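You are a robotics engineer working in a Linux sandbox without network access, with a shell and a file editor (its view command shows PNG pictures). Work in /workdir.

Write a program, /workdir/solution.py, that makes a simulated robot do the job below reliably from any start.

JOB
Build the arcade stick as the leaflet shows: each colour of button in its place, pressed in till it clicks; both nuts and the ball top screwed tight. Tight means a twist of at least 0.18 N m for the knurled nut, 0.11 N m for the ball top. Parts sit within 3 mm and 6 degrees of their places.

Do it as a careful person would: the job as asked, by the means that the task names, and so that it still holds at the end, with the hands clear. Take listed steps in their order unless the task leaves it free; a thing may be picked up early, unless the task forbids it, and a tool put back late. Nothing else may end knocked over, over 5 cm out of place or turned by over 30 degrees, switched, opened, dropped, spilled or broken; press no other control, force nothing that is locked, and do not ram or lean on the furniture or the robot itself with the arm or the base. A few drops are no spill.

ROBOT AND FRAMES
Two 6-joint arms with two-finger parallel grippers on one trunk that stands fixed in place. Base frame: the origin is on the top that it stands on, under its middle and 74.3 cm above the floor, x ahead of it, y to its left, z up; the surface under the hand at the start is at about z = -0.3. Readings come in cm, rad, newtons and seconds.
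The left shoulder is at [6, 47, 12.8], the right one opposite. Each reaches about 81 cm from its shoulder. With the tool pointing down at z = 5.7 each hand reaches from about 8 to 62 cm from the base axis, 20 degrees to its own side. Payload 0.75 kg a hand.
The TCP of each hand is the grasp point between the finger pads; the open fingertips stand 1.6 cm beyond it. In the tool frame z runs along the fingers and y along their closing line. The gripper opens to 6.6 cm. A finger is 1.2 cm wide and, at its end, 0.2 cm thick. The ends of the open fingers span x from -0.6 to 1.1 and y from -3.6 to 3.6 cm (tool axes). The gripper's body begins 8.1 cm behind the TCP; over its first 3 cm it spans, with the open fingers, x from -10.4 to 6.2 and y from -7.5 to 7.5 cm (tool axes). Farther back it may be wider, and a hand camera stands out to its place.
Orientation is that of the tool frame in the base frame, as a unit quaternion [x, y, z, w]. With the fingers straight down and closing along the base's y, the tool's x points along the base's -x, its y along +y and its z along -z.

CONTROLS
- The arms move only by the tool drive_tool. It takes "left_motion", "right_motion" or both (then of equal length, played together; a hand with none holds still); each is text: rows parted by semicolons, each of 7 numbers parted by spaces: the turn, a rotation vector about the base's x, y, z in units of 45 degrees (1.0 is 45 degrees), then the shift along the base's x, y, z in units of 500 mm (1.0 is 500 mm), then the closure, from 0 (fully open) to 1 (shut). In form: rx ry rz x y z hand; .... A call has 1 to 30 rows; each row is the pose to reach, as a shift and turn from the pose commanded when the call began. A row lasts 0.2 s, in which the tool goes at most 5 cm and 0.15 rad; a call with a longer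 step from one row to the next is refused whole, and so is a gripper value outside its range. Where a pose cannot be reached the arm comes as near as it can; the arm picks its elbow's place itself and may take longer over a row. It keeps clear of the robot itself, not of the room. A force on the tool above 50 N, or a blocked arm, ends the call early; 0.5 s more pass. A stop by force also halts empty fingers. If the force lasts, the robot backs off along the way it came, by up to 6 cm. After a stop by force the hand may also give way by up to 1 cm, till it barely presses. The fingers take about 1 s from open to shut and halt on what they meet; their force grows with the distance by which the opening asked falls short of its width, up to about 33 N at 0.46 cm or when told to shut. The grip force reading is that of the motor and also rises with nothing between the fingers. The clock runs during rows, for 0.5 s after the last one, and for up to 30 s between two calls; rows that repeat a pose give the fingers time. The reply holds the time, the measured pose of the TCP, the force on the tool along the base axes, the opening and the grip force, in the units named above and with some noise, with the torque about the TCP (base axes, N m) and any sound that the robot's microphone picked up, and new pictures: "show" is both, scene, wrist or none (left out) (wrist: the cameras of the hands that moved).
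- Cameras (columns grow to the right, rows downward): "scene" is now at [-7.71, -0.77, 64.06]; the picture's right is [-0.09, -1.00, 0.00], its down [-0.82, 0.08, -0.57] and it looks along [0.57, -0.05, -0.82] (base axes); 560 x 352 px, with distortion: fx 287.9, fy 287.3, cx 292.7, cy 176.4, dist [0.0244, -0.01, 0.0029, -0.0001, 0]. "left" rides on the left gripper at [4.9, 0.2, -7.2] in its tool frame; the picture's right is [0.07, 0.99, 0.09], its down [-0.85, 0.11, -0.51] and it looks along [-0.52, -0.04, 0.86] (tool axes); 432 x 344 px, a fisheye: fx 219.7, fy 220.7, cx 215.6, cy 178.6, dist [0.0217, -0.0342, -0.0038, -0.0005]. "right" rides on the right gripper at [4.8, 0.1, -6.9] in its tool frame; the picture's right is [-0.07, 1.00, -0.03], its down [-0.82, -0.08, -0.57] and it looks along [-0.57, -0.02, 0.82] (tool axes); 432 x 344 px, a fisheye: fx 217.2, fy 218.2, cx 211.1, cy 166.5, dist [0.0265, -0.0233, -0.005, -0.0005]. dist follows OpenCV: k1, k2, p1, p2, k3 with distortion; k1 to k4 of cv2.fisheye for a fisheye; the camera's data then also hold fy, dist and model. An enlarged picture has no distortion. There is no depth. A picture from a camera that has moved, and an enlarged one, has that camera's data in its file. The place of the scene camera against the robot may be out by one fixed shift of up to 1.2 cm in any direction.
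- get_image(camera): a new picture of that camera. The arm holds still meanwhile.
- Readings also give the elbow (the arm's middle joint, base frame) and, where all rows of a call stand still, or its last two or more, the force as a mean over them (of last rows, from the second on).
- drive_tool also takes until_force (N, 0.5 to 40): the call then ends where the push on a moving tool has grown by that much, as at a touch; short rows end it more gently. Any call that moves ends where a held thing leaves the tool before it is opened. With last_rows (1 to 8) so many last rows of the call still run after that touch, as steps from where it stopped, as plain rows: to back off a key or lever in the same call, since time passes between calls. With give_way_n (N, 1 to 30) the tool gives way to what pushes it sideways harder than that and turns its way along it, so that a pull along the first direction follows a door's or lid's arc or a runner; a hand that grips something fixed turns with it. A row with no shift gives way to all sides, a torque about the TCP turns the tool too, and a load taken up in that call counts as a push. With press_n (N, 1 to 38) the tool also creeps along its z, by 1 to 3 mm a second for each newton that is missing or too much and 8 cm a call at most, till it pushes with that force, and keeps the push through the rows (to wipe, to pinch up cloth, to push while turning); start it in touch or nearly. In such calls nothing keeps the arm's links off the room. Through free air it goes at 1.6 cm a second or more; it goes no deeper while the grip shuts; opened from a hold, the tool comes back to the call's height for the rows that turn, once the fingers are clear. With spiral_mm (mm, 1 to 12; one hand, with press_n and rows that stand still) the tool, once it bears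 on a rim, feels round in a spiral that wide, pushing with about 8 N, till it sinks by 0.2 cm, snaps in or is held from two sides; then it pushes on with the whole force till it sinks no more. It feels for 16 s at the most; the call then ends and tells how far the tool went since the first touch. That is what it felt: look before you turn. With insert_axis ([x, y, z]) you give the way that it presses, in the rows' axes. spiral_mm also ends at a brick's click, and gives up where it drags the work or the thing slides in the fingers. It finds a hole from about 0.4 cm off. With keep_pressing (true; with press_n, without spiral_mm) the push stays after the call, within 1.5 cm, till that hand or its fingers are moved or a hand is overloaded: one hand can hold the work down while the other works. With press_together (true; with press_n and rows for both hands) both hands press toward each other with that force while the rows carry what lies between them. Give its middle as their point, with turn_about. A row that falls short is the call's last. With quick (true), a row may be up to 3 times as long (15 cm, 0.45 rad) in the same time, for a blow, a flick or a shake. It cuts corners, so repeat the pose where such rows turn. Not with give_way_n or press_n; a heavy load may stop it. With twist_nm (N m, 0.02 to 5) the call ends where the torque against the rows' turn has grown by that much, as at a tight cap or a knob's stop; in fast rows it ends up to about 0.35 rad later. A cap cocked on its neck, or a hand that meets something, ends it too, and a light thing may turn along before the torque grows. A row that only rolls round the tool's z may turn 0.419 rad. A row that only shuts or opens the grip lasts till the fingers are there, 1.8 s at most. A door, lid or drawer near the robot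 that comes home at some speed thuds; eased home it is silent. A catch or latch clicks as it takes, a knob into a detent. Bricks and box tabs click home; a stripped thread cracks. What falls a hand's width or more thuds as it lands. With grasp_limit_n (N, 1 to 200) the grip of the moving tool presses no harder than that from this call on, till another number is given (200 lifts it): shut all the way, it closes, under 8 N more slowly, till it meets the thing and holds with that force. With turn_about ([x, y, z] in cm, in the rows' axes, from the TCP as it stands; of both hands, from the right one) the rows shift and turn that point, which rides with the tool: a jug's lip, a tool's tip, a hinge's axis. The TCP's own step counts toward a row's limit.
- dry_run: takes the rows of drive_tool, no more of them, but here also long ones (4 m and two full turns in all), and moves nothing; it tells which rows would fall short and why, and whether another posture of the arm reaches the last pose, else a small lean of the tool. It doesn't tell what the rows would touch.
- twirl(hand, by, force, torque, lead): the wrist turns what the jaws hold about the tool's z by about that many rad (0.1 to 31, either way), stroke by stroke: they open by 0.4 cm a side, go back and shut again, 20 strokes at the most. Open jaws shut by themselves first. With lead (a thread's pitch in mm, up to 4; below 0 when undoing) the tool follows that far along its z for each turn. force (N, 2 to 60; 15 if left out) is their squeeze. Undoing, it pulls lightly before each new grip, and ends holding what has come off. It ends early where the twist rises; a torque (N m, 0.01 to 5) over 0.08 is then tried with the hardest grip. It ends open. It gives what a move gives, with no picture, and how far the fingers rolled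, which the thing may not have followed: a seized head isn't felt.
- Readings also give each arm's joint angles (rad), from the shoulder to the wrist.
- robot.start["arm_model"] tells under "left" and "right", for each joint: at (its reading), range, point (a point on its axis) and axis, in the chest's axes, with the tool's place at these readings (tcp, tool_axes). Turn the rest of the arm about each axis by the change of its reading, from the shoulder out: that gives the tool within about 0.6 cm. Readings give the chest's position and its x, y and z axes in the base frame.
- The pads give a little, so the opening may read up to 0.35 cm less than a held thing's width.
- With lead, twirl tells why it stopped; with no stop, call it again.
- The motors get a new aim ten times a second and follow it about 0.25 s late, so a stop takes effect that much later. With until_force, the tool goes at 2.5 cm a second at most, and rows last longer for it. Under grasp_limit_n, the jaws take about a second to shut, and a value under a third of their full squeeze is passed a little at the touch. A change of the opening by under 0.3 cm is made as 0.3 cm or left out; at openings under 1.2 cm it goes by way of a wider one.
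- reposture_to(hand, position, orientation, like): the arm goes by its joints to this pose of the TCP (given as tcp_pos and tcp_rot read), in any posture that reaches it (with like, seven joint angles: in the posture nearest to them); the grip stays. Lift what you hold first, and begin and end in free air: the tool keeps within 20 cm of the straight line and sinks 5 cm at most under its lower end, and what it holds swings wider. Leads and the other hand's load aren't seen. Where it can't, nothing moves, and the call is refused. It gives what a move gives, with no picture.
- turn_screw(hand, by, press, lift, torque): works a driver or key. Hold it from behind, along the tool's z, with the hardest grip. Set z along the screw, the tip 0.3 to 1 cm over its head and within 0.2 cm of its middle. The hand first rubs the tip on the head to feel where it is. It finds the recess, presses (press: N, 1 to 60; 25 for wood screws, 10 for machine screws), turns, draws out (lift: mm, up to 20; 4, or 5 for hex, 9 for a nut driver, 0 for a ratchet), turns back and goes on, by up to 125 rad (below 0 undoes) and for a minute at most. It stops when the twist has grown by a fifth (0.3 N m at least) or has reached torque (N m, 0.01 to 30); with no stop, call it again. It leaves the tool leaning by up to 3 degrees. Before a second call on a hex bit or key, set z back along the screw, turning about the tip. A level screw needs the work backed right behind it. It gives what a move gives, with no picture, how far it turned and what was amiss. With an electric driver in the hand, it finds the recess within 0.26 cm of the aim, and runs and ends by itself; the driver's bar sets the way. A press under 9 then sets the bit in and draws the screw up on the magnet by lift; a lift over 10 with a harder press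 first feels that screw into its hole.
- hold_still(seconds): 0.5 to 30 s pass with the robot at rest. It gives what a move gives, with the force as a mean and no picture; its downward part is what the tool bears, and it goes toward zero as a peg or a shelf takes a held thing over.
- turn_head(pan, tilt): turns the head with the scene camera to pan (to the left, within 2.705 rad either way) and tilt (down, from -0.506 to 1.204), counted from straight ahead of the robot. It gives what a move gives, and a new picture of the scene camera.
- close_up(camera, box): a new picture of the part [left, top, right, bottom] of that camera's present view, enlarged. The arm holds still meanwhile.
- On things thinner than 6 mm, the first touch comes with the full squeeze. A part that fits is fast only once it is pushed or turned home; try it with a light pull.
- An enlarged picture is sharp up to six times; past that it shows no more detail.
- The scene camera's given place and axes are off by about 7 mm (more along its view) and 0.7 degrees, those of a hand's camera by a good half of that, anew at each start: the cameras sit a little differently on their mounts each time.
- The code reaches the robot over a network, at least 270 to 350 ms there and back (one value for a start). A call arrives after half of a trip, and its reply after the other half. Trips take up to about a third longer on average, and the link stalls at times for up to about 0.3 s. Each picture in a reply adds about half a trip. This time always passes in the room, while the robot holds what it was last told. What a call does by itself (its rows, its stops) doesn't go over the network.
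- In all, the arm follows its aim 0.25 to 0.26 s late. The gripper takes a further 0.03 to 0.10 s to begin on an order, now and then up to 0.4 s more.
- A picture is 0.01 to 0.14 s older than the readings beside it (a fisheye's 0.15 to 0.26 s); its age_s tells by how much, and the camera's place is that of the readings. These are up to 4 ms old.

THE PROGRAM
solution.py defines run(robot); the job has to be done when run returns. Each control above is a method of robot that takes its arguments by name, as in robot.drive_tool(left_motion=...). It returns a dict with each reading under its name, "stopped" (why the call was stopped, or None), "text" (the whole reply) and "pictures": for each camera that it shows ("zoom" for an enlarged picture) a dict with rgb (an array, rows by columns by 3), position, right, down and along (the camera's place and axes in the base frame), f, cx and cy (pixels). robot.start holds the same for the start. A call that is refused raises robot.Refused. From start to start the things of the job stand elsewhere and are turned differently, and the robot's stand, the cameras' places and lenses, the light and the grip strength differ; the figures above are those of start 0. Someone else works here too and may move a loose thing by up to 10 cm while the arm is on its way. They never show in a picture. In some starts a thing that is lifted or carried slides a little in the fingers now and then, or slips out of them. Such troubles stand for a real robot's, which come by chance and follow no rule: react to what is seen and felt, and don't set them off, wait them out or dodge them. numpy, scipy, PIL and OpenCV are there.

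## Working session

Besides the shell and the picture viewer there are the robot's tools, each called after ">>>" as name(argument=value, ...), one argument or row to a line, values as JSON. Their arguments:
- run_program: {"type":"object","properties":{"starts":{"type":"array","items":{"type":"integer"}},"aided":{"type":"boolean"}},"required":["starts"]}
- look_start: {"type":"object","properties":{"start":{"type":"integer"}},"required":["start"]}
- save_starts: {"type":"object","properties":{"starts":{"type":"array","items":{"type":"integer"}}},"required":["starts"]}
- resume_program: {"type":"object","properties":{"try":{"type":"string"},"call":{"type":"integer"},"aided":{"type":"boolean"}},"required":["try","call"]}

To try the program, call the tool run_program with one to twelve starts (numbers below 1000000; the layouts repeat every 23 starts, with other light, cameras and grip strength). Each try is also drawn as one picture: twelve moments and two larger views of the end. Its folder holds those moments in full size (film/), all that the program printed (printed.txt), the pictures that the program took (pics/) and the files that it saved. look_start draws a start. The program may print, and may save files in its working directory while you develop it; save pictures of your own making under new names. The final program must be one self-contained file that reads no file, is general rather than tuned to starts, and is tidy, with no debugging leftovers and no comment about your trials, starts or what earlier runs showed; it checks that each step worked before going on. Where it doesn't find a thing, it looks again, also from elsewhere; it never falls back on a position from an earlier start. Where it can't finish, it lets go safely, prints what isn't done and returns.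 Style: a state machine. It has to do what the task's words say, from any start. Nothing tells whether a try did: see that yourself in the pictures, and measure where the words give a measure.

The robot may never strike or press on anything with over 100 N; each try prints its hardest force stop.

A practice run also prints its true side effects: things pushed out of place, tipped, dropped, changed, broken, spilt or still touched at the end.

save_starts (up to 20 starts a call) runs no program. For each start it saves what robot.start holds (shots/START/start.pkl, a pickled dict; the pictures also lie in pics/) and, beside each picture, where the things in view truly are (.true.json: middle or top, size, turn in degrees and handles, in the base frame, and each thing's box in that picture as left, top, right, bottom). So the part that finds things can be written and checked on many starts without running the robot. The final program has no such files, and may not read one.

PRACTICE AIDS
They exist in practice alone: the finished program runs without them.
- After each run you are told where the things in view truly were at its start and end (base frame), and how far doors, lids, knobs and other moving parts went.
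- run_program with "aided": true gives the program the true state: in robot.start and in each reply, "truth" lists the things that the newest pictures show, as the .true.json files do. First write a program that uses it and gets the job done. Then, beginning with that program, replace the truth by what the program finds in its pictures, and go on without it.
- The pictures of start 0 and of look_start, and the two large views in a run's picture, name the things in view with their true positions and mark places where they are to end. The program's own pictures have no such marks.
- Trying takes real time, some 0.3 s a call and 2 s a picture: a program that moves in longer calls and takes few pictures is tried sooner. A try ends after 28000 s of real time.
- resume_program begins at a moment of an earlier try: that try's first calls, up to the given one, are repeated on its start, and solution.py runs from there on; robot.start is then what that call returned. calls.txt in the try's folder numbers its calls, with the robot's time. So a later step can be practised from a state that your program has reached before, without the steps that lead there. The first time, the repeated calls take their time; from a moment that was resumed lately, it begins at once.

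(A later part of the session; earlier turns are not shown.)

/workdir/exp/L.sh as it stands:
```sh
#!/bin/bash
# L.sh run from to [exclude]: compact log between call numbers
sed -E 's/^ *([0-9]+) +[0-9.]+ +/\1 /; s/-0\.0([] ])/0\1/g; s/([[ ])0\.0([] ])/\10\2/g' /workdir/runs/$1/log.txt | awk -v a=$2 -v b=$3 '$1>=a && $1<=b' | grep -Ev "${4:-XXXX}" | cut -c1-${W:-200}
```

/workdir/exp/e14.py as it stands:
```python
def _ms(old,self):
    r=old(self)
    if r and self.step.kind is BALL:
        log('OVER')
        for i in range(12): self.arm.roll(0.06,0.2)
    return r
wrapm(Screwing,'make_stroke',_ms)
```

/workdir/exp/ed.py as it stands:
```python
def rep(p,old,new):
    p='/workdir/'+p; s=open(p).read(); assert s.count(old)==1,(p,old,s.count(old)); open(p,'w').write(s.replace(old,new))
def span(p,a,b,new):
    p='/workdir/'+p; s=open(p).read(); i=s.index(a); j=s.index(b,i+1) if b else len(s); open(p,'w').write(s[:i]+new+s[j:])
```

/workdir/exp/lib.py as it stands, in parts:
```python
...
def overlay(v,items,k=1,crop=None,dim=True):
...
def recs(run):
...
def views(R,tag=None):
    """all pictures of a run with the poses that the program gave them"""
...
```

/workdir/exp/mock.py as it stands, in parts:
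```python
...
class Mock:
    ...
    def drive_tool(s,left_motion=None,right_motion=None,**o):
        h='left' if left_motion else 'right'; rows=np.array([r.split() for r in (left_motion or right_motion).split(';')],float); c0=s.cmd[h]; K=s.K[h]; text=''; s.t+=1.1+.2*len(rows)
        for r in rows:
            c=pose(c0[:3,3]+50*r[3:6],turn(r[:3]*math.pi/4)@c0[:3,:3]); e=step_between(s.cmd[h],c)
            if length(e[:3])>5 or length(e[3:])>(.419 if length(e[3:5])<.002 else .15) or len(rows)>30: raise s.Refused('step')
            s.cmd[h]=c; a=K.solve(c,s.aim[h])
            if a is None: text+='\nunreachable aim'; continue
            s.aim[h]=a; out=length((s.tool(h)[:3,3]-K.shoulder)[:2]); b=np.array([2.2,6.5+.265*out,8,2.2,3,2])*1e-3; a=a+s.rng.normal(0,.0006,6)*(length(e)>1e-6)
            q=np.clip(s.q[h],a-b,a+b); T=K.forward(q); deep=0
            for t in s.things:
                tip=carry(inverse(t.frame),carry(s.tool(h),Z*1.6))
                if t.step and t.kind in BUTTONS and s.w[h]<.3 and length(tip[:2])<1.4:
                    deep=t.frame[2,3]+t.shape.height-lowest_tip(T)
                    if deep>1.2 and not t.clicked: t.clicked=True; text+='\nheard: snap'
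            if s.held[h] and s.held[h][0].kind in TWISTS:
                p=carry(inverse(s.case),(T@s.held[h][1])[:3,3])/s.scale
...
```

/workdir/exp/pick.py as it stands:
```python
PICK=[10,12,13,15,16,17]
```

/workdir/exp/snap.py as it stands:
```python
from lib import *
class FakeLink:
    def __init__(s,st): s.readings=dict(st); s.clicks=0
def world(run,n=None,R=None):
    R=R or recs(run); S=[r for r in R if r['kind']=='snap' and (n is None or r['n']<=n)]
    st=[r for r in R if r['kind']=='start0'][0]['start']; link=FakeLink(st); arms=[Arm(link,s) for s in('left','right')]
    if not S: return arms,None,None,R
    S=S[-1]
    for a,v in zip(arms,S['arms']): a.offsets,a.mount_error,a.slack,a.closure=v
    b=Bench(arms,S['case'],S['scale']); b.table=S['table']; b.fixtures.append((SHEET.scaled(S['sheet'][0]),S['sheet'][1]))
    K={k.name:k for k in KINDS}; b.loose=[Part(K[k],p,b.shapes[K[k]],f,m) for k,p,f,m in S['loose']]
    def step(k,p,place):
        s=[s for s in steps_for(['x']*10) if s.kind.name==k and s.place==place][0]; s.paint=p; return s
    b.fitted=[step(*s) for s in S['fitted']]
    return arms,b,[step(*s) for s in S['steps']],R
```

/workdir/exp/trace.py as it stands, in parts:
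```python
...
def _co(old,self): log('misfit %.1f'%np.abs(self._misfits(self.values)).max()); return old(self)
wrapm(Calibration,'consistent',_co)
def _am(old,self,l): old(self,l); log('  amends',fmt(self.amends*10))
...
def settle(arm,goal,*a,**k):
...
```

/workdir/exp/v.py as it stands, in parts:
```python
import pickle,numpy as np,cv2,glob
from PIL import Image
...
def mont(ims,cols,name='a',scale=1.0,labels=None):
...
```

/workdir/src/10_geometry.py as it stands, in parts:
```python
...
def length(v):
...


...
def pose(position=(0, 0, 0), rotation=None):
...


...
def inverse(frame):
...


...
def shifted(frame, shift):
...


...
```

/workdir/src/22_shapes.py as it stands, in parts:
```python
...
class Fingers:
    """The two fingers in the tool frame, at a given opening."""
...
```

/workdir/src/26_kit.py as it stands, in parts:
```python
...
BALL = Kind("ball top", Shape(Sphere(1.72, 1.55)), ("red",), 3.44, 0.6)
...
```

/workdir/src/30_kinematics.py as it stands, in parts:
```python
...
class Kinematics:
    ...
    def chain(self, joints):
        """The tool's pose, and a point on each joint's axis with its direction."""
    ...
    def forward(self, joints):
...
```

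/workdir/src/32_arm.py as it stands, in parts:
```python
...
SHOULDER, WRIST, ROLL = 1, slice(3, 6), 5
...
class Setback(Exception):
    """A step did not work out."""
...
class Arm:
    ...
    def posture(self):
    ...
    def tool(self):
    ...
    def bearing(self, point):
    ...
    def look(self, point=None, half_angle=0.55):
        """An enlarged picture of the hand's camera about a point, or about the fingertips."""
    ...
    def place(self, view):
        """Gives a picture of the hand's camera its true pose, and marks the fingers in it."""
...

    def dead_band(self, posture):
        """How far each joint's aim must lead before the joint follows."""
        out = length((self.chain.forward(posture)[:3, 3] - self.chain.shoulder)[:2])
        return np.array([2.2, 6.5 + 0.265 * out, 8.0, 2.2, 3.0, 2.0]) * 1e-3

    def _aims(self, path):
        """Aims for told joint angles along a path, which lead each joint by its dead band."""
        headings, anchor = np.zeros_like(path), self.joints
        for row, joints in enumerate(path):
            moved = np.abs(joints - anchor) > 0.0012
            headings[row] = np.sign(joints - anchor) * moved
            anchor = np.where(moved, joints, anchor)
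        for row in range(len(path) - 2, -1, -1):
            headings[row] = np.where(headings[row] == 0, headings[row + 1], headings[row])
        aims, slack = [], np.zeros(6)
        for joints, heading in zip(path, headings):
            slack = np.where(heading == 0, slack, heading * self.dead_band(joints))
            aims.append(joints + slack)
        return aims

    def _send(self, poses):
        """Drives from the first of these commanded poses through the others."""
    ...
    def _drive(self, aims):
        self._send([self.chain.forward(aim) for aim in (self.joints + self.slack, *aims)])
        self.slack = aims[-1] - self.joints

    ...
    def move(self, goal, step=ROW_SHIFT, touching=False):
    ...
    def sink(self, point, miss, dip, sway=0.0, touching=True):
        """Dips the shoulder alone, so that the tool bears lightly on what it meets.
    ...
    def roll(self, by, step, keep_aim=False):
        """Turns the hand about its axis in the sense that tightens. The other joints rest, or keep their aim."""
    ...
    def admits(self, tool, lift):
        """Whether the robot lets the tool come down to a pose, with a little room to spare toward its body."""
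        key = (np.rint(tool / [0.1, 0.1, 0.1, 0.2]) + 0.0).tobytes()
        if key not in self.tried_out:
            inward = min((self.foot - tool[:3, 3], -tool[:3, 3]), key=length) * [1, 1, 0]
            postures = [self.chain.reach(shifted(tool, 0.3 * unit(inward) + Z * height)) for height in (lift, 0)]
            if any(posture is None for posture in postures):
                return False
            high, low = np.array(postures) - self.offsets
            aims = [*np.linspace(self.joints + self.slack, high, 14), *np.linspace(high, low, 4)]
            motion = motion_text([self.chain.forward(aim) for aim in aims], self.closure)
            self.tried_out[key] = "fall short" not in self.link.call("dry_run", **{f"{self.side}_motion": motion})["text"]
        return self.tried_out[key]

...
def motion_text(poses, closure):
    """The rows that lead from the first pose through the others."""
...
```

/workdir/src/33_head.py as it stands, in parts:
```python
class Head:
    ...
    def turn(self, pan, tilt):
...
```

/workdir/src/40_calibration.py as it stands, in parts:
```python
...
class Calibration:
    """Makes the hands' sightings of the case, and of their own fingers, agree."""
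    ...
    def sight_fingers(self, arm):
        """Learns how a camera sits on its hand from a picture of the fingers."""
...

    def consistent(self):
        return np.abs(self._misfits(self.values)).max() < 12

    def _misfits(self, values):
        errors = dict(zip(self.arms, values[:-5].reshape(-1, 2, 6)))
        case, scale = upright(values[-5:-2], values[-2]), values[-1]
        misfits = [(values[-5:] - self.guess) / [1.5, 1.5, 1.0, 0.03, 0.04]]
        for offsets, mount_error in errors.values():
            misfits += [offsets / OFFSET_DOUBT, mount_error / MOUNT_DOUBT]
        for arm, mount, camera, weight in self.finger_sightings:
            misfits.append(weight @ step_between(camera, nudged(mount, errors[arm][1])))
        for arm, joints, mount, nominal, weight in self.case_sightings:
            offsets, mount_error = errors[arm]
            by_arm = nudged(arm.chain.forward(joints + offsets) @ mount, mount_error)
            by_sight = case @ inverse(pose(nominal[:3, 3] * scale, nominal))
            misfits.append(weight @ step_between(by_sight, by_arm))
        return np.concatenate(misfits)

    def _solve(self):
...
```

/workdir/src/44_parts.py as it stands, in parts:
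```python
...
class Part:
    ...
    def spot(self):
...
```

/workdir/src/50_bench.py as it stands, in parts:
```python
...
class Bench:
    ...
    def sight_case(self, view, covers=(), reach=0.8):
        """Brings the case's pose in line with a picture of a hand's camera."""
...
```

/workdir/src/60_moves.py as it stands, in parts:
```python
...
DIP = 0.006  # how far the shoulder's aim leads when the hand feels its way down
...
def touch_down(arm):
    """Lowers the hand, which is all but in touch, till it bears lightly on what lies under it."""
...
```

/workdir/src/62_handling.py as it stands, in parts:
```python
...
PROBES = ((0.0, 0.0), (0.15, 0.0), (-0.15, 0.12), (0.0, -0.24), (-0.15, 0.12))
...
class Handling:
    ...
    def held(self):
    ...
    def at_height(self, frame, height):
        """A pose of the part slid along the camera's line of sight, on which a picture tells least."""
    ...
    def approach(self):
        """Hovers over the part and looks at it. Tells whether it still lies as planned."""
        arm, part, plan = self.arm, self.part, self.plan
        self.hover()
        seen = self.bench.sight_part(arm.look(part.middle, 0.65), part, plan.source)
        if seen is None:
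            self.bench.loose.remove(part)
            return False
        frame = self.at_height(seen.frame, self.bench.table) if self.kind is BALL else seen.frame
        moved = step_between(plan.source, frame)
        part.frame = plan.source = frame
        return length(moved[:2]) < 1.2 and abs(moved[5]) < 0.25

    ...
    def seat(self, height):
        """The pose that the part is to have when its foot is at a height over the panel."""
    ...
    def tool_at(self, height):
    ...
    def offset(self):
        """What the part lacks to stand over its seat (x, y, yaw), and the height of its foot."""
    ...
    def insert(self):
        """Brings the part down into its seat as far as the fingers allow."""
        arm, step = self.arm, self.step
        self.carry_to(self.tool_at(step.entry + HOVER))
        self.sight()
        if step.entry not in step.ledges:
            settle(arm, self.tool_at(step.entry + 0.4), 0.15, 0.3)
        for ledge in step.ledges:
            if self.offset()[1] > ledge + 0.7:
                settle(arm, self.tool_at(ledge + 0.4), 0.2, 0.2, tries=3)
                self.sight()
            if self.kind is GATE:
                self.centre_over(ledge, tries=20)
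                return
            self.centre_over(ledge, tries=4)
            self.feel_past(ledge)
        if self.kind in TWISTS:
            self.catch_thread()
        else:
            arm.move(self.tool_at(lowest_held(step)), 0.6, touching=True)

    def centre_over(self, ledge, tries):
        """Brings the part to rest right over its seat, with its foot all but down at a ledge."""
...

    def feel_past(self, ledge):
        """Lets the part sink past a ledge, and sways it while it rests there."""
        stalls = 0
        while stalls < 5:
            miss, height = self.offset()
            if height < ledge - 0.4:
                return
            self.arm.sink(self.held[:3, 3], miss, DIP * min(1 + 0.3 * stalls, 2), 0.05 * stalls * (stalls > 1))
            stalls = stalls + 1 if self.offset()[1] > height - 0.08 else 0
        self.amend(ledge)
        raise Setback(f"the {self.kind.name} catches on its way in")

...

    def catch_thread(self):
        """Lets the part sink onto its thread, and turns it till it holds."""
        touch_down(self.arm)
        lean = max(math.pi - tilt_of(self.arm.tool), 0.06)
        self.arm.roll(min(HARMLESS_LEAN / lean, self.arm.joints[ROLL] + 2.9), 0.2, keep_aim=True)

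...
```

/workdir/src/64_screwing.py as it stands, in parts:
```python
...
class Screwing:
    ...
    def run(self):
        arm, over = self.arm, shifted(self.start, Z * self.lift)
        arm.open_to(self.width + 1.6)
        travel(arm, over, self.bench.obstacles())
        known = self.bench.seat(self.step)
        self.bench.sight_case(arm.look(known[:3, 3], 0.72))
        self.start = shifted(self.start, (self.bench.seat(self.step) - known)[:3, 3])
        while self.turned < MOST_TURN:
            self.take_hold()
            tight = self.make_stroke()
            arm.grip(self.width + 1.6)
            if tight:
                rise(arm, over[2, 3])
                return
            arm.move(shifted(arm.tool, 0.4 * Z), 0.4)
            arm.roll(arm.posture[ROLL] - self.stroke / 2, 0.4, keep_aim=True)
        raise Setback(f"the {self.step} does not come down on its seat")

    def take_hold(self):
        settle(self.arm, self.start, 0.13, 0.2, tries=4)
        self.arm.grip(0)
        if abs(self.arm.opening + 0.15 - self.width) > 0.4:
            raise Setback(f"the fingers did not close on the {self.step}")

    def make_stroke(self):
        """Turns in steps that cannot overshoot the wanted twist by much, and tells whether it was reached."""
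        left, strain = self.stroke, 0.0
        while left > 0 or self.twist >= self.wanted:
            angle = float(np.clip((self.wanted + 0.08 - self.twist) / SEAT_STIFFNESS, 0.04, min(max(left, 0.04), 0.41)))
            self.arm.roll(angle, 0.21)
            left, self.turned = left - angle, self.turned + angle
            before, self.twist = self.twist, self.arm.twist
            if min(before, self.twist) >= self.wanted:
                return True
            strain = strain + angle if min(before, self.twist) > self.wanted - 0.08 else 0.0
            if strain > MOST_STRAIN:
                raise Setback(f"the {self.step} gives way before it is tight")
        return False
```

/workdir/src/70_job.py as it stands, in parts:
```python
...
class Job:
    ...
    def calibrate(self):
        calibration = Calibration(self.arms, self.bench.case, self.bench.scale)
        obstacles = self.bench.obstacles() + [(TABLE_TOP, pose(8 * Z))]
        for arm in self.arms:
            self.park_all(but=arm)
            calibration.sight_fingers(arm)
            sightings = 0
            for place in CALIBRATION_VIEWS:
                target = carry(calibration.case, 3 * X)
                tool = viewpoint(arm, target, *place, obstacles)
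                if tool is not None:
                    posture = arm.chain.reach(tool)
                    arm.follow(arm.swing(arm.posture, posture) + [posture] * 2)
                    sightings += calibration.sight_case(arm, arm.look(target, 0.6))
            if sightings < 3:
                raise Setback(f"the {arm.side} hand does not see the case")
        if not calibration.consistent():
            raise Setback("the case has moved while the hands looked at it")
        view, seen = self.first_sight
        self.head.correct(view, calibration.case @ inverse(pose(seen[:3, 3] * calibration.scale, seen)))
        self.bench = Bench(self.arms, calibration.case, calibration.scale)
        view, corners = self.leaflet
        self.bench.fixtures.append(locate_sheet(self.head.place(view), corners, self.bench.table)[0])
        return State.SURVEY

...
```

```bash
cd /workdir/exp && sed -n '/^def views/,/^def [a-z]*(.*[^s]):$/p' lib.py | head -20; cat > g32.py <<'EOF'
from snap import *
run=sys.argv[1]; R=recs(run); arms,b,_,_=world(run,R=R); b=world(run,[r['n'] for r in R if r['kind']=='snap'][0],R)[1]; A={a.side:a for a in arms}
ST={r['n']:r['st'] for r in R if r['kind']=='call'}
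V=[v for v in views([r for r in R if r['n']<=32 or r['kind']=='cal'],'calibrate') if hasattr(v,'side')]
c=Calibration(arms,b.case,b.scale); seen=set(); ims=[]
for v in V:
    a=A[v.side]; a.link.readings.update(ST[v.n]); v.clear[:]=1; a.look=lambda *x,**k:a.place(v)
    if a.side not in seen:
        seen.add(a.side); a.mount_error=np.zeros(6); c.sight_fingers(a); ims.append(overlay(v,[(Fingers(a.opening),v.pose@inverse(c.finger_sightings[-1][2]))],k=1,dim=False))
    else: c.sight_case(a,a.look())
m=c._misfits(c.values); print(m[5:29].round(1)); print(np.abs(m[29:].reshape(-1,6)).max(1).round(1)); print(m[29:41].round(1)); mont(ims,2)
EOF
python3 g32.py 022_start7
```

```text
def views(R,tag=None):
    """all pictures of a run with the poses that the program gave them"""
    sp={r['n']:r['pose'] for r in R[::-1] if r['kind']=='sview'}
    placed={r['n']:r for r in R if r['kind']=='view'}; fix=[r['fix'] for r in R if r['kind']=='cal']; out=[]
    for r in R:
        if r['kind']=='call' and 'zoom' in r['pics'] and (tag is None or r['tag'].startswith(tag)):
            v=view_of(r); v.r=r; v.n=r['n']; v.tag=r['tag']
            if r['n'] in placed:
                p=placed[r['n']]; v.pose=p['pose']; v.tool=p['tool']; v.opening=p['opening']; v.side=p['side']
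                for f in Fingers(p['opening']).both(Fingers.BODY): v.cover(carry(p['tool'],f))
            elif r['n'] in sp: v.pose=sp[r['n']]
            elif fix: v.pose=fix[0]@v.told
            out.append(v)
    return out
import os
if os.path.exists('/workdir/pics/a.png') and not os.environ.get('KEEP'): os.remove('/workdir/pics/a.png')
def scene_pics(d): return [np.array(Image.open(f).convert('RGB')) for f in sorted(glob.glob(d+'/pics/*_scene.png'))]
[ 0.2 -0.  -0.5 -0.1  0.7 -1.5 -0.7 -1.7  0.7  1.5 -0.2 -0.5 -0.1 -0.3  0.1  0.2  0.4 -0.5 -0.3  0.6  0.8 -0.1 -0.2  0. ]
[ 1.   0.6  1.3  1.6  1.7  2.1  0.4 12.6  0.6  0.9  0.6  0.8  0.4]
[-0.6 -0.4 -0.2  0.9 -1.   0.4 -0.4 -0.2 -0.6  0.3 -0.1 -0.3]
```

```bash
cd /workdir && for s in 7 4; do n=$(grep "STEP knur" runs/022_start$s/log.txt | head -1 | awk '{print $1}'); W=110 exp/L.sh 022_start$s $n $((n+30)) "case 0|trim|dry_run|roll 0" | head -22; done; grep -E "amends|sink 6" runs/022_start10/log.txt | tail -n 14 | cut -c1-70
```

```text
189 CHECK 0.04 panel z 5.41 TRUE [0 0.7] z [5.1, 5.6] tilt 0
189 STEP knurled nut right cost 2.7 lean -0.00  r 49 57
192 hover 0.78 [9.4 -0.8 -5.0 0.2 -0.2 0]
193 settle 1 [0.2 -0.8 -0.7]
194 settle 1 [0.8 0 0.8]
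195 sink 8  F 3
196 sink 8  F 12
199 held 0.62 [-0.7 -0.5 2.2 0 0 0] open 2.45/2.63
201 held 0.86 [-2.1 0.4 2.8 0.1 -0.6 0] open 2.45/2.63
201 sight miss [0.2 2.6 0] z 2.76 TRUE [-0.9 -3.3] z [8.2, 9.8] tilt 1
204 settle 3 [-0.1 0.1 -3.3]
205 held 0.89 [0 0 0.0 0 0 0] open 2.45/2.63
205 sight miss [0.1 -0.4 0] z 1.86 TRUE [-1.0 -0.2] z [7.3, 8.8] tilt 1
210 sink 6 miss [-0.7 -0.4 0] z 1.53 F -1
211 sink 6 miss [-0.7 -0.6 0] z 1.17 F 6
212 sink 8 miss [-0.9 -0.6 0] z 0.99 F -2
213 sink 8 miss [-0.9 -0.6 0] z 0.99 F -0
214 roll 1.50 got 1.488  M -0.30 lead 12 at [-14.0 11.2 11.8] w 1.98 g 33
214 release miss [10.7 -8.5 0] z 0.95
218 CHECK 0.80 panel z 5.52 TRUE [0.1 -0.3] z [6.4, 7.9] tilt 0
151 CHECK -0.00 panel z 4.86 TRUE [-0.2 0.1] z [4.7, 5.2] tilt 0
151 STEP knurled nut left cost 2.8 lean -0.00  r 49 42
153 hover 0.84 [-3.7 -0.4 -1.8 0 -0.2 0]
154 settle 1 [-1.4 0.4 -0.6]
155 settle 1 [-1.0 0.2 0.2]
156 sink 8  F 5
157 sink 8  F 8
160 held 0.85 [-0.1 0.6 -0.1 0.1 -0.3 0] open 2.12/2.27
162 held 0.89 [-0.9 -0.7 1.0 0.1 -0.2 0] open 2.12/2.27
162 sight miss [-0.5 -0.9 0] z 3.60 TRUE [0.1 0.8] z [8.1, 9.4] tilt 1
163 settle 1 [1.5 -0.4 0.2]
164 held 0.90 [0 0.0 0 0 0 0.0] open 2.12/2.27
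164 sight miss [-1.5 0.5 0] z 2.22 TRUE [1.1 -0.1] z [6.8, 8.2] tilt 1
169 sink 6 miss [0.5 -0.3 0] z 1.67 F -0
170 sink 6 miss [0.4 -0.2 0] z 1.67 F 2
171 sink 8 miss [-0.3 0.4 0] z 1.64 F 3
172 sink 10 sway 1.0 miss [0.1 0 0.0] z 1.38 F 1
173 sink 8 miss [0.2 0.6 0] z 1.25 F 3
174 sink 8 miss [0.1 1.0 0] z 1.09 F 4
175 sink 8 miss [0.4 0.6 0] z 0.97 F 6
176 sink 8 miss [0.4 0.6 0] z 0.97 F 9
177 roll 1.50 got 1.515  M 0.04 lead -15 at [-1.5 -0.3 9.0] w 2.12 g 33
 278  551.0     sink 6 miss [-0.4 0.4 0.0] z 3.74 F 2
 279  552.7     sink 6 miss [-0.1 -0.5 0.0] z 3.39 F -1
 297  593.1     sink 6 miss [-1.1 0.2 0.0] z 4.54 F -1
 298  594.8     sink 6 miss [-0.9 0.3 0.0] z 4.54 F -1
 302  611.5   amends [1.9 3.3 -3.2]
 312  628.3     sink 6 miss [-0.0 -0.4 0.0] z 5.16 F 6
 316  645.0   amends [1.4 2.5 -1.2]
 327  663.5     sink 6 miss [-1.3 -1.8 0.0] z 4.94 F -1
 331  680.2   amends [-0.3 1.8 -1.3]
 341  697.0     sink 6 miss [-0.0 -0.3 0.0] z 4.97 F 1
 342  698.7     sink 6 miss [-0.0 -0.3 0.0] z 4.97 F 5
 347  716.9     sink 6 miss [-1.7 0.6 0.0] z 4.55 F 13
 351  733.6   amends [3.7 4.1 -4.3]
 365  758.6     sink 6 miss [3.8 -0.8 0.0] z 3.87 F 14
```

```bash
cd /workdir/exp && python3 - <<'EOF'
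from lib import *
for s in (2,4,7,10):
    R=recs('022_start%d'%s); tb=[r for r in R if r['kind']=='snap'][0]['table']
    print(s,round(tb,2),[(r['name'][:5],round(r['frame'][2,3]-tb,2)) for r in R if r['kind']=='fit' and r['what']=='hover'])
EOF
grep -n "^NUT" ../src/26_kit.py; grep ">>" ../runs/022_start7/log.txt | grep -v "dry_run\|turn_head" | head -3 | cut -c1-250
```

```text
2 0.02 [('joyst', np.float64(0.02)), ('mount', np.float64(1.66)), ('knurl', np.float64(-0.0)), ('dust ', np.float64(1.39)), ('shaft', np.float64(0.12)), ('ball ', np.float64(-0.32))]
4 0.01 [('joyst', np.float64(-0.02)), ('joyst', np.float64(0.08)), ('mount', np.float64(1.37)), ('knurl', np.float64(-0.29)), ('dust ', np.float64(1.23))]
7 -0.23 [('joyst', np.float64(0.08)), ('mount', np.float64(1.86)), ('knurl', np.float64(-0.57)), ('knurl', np.float64(-0.76)), ('dust ', np.float64(1.59)), ('dust ', np.float64(7.49))]
10 -0.25 [('joyst', np.float64(-0.11)), ('mount', np.float64(1.87)), ('knurl', np.float64(0.06)), ('dust ', np.float64(1.67)), ('dust ', np.float64(1.64)), ('shaft', np.float64(-0.02)), ('ball ', np.float64(-0.03))]
52:NUT = Kind("knurled nut", Shape(Prism(1.22, 0.4, 1.35), Prism(0.33, 0, 1.39, solid=False)), ("plain",), 2.45, 0.3)
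 225  487.1   >> drive_tool ['right hand out of reach, approached as far as the arm can: row 3 (row 3: joint 6 at its end (1 is at the shoulder); short by 0.1 cm and 0.087 rad)']
 226  488.4   >> drive_tool ['right hand out of reach, approached as far as the arm can: row 2 (row 2: joint 6 at its end (1 is at the shoulder); short by 0.1 cm and 0.209 rad)']
 227  489.6   >> drive_tool ['right hand out of reach, approached as far as the arm can: row 2 (row 2: joint 6 at its end (1 is at the shoulder); short by 0.1 cm and 0.209 rad)']
```

```bash
cd /workdir/exp && cat > _e.py <<'EOF'
from ed import *
A='src/32_arm.py'
span(A,'    def dead_band','    def _aims','''    def _levers(self, posture):
        """How far the wrist stands out from the shoulder and from the elbow."""
        points = self.chain.chain(posture)[1]
        return np.linalg.norm((points[4] - points[1:3])[:, :2], axis=1)

    def dead_band(self, posture):
        """How far each joint's aim must lead before the joint follows."""
        return np.array([2.6, 5.5 + 0.28 * self._levers(posture)[0], 7.8, 1.7, 2.9, 2.5]) * 1e-3

    def command(self, aim):
        """The pose to ask for, so that the joints tend to an aim under the arm's own weight."""
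        shoulder, elbow = self._levers(aim)
        return self.chain.forward(aim - np.array([0, 0.56 * shoulder - 2.4, 0.19 * elbow, 0, 0, 0]) * 1e-3)

''')
rep(A,'self._send([self.chain.forward(aim) for aim in (self.joints','self._send([self.command(aim) for aim in (self.joints')
rep(A,'motion_text([self.chain.forward(aim) for aim in aims]','motion_text([self.command(aim) for aim in aims]')
S='src/64_screwing.py'
rep(S,'''            arm.move(shifted(arm.tool, 0.4 * Z), 0.4)
            arm.roll(arm.posture[ROLL] - self.stroke / 2, 0.4, keep_aim=True)
''','''            arm.roll(arm.posture[ROLL] - self.stroke / 2, 0.4)
''')
rep(S,'''        settle(self.arm, self.start, 0.13, 0.2, tries=4)
''','''        if length((self.arm.tool - self.start)[:3, 3] * [1, 1, 0.5]) > 0.13:
            settle(self.arm, self.start, 0.13, 0.2, tries=4)
''')
rep(S,'self.arm.roll(angle, 0.21)','self.arm.roll(angle, 0.21, keep_aim=left < self.stroke)')
H='src/62_handling.py'
rep(H,'''self.at_height(seen.frame, self.bench.table) if self.kind is BALL else seen.frame''','''seen.frame if seen.spot[2] > self.bench.table + 0.9 else self.at_height(seen.frame, self.bench.table)''')
rep(H,'''            self.centre_over(ledge, tries=4)
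''','''            if self.kind is BALL:
                self.sound(ledge)
            self.centre_over(ledge, tries=4)
''')
span(H,'    def feel_past','    def catch_thread','''    def sound(self, ledge):
        """Touches a ledge with the part's foot, beside its bore, to learn the ledge's height exactly."""
        aside = 0.45 * self.arm.tool[:3, 1]
        settle(self.arm, shifted(self.tool_at(ledge + 0.4), aside), 0.1, 0.15)
        touch_down(self.arm)
        self.amend(ledge)
        self.arm.move(shifted(self.arm.tool, 0.4 * Z), 0.4)
        settle(self.arm, self.tool_at(ledge + 0.4), 0.2, 0.2, tries=3)

    def feel_past(self, ledge):
        """Lets the part sink past a ledge, and sways it while it rests there."""
        stalls = 0
        while stalls < 5:
            miss, height = self.offset()
            if height < ledge - (0.22 if self.kind is BALL else 0.4):
                return
            self.arm.sink(self.held[:3, 3], miss, DIP * min(1 + 0.3 * stalls, 2), 0.05 * stalls * (stalls > 1))
            stalls = stalls + 1 if self.offset()[1] > height - 0.08 else 0
        self.amend(ledge)
        self.amends += turn(Z * self.arm.bearing(self.held[:3, 3]))[:, :2] @ PROBES[self.catches]
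        self.catches += 1
        raise Setback(f"the {self.kind.name} catches on its way in")

    def amend(self, ledge):
        """Corrects the seat's place by the height at which the part has come to rest on a ledge."""
        error = (self.held - self.at_height(self.held, self.seat(ledge)[2, 3]))[:3, 3]
        self.amends += error * min(1, 0.5 / max(length(error), 1e-6))

''')
C='src/40_calibration.py'
span(C,'    def consistent','    def _misfits','''    def weed(self):
        """Drops the sightings of the case that disagree with the others, and tells how many they were."""
        dropped = 0
        while True:
            misfits = np.abs(self._misfits(self.values)[-6 * len(self.case_sightings):]).reshape(-1, 6).max(1)
            if misfits.max() < 6:
                return dropped
            del self.case_sightings[misfits.argmax()]
            dropped += 1
            self._solve()

''')
rep('src/70_job.py','if not calibration.consistent():','if calibration.weed() > 2:')
rep('exp/trace.py',"'consistent'","'weed'")
rep('exp/mock.py',"a=a+s.rng.normal(0,.0006,6)","P=K.chain(a)[1]; a=a+np.array([0,.56*length((P[4]-P[1])[:2])-2.4,.19*length((P[4]-P[2])[:2]),0,0,0])*1e-3+s.rng.normal(0,.0006,6)")
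EOF
python3 _e.py && cd .. && echo 'PICK=[10,12,13,14,15,16,17]' > exp/pick.py && ./build.sh exp/dev.py exp/trace.py exp/pick.py exp/e14.py && (python3 exp/mock.py 10 & python3 exp/mock.py 2 & wait) 2>&1 | tail -20
```

```text
SCREW: the fingers did not close on the knurled nut
The arcade stick is built.
MOCK 2 calls 413 time 875 seated 7 clicked 0
The arcade stick is built.
MOCK 10 calls 413 time 833 seated 7 clicked 0
```

```bash
cd /workdir && ls && cat build.sh && wc -l src/*.py && ls exp && cat exp/e14.py exp/pick.py
```

```text
build.sh
exp
pics
runs
shots
solution.py
src
start0
#!/bin/bash
# usage: build.sh [extra files appended]
cd /workdir; python3 - "$@" <<'PY'
import glob,sys
parts=[open(f).read().strip('\n') for f in sorted(glob.glob('src/*.py'))+sys.argv[1:]]
open('solution.py','w').write('\n\n\n'.join(parts)+'\n')
compile(open('solution.py').read(),'solution.py','exec')
PY
    13 src/00_head.py
    80 src/10_geometry.py
   120 src/20_view.py
   163 src/22_shapes.py
   113 src/24_fitting.py
    98 src/26_kit.py
    71 src/30_kinematics.py
   265 src/32_arm.py
    35 src/33_head.py
    59 src/34_room.py
    83 src/40_calibration.py
    54 src/42_case.py
    67 src/43_leaflet.py
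   106 src/44_parts.py
    96 src/50_bench.py
   199 src/52_planning.py
    63 src/60_moves.py
   246 src/62_handling.py
    58 src/64_screwing.py
   348 src/70_job.py
  2337 total
L.sh
M.py
P.py
Q.py
S.py
W.py
_e.py
base0.py
dev.py
e1.py
e10.py
e11.py
e12.py
e13.py
e14.py
e15.py
e2.py
e3.py
e4.py
e5.py
e6.py
e7.py
e8.py
e9.py
ed.py
g1.py
g10.py
g11.py
g12.py
g13.py
g14.py
g2.pkl
g2.py
g20.py
g21.py
g22.py
g23.py
g24.py
g25.py
g26.py
g27.py
g28.py
g29.py
g3.py
g30.py
g31.py
g32.py
g4.py
g5.py
g6.py
g7.py
g8.py
g8_0.pkl
g8_1.pkl
g9.py
g9_0.txt
g9_1.txt
lib.py
mkresume.py
mock.py
pick.py
resume.py
show.sh
snap.py
trace.py
v.py
def _ms(old,self):
    r=old(self)
    if r and self.step.kind is BALL:
        log('OVER')
        for i in range(12): self.arm.roll(0.06,0.2)
    return r
wrapm(Screwing,'make_stroke',_ms)
PICK=[10,12,13,14,15,16,17]
```

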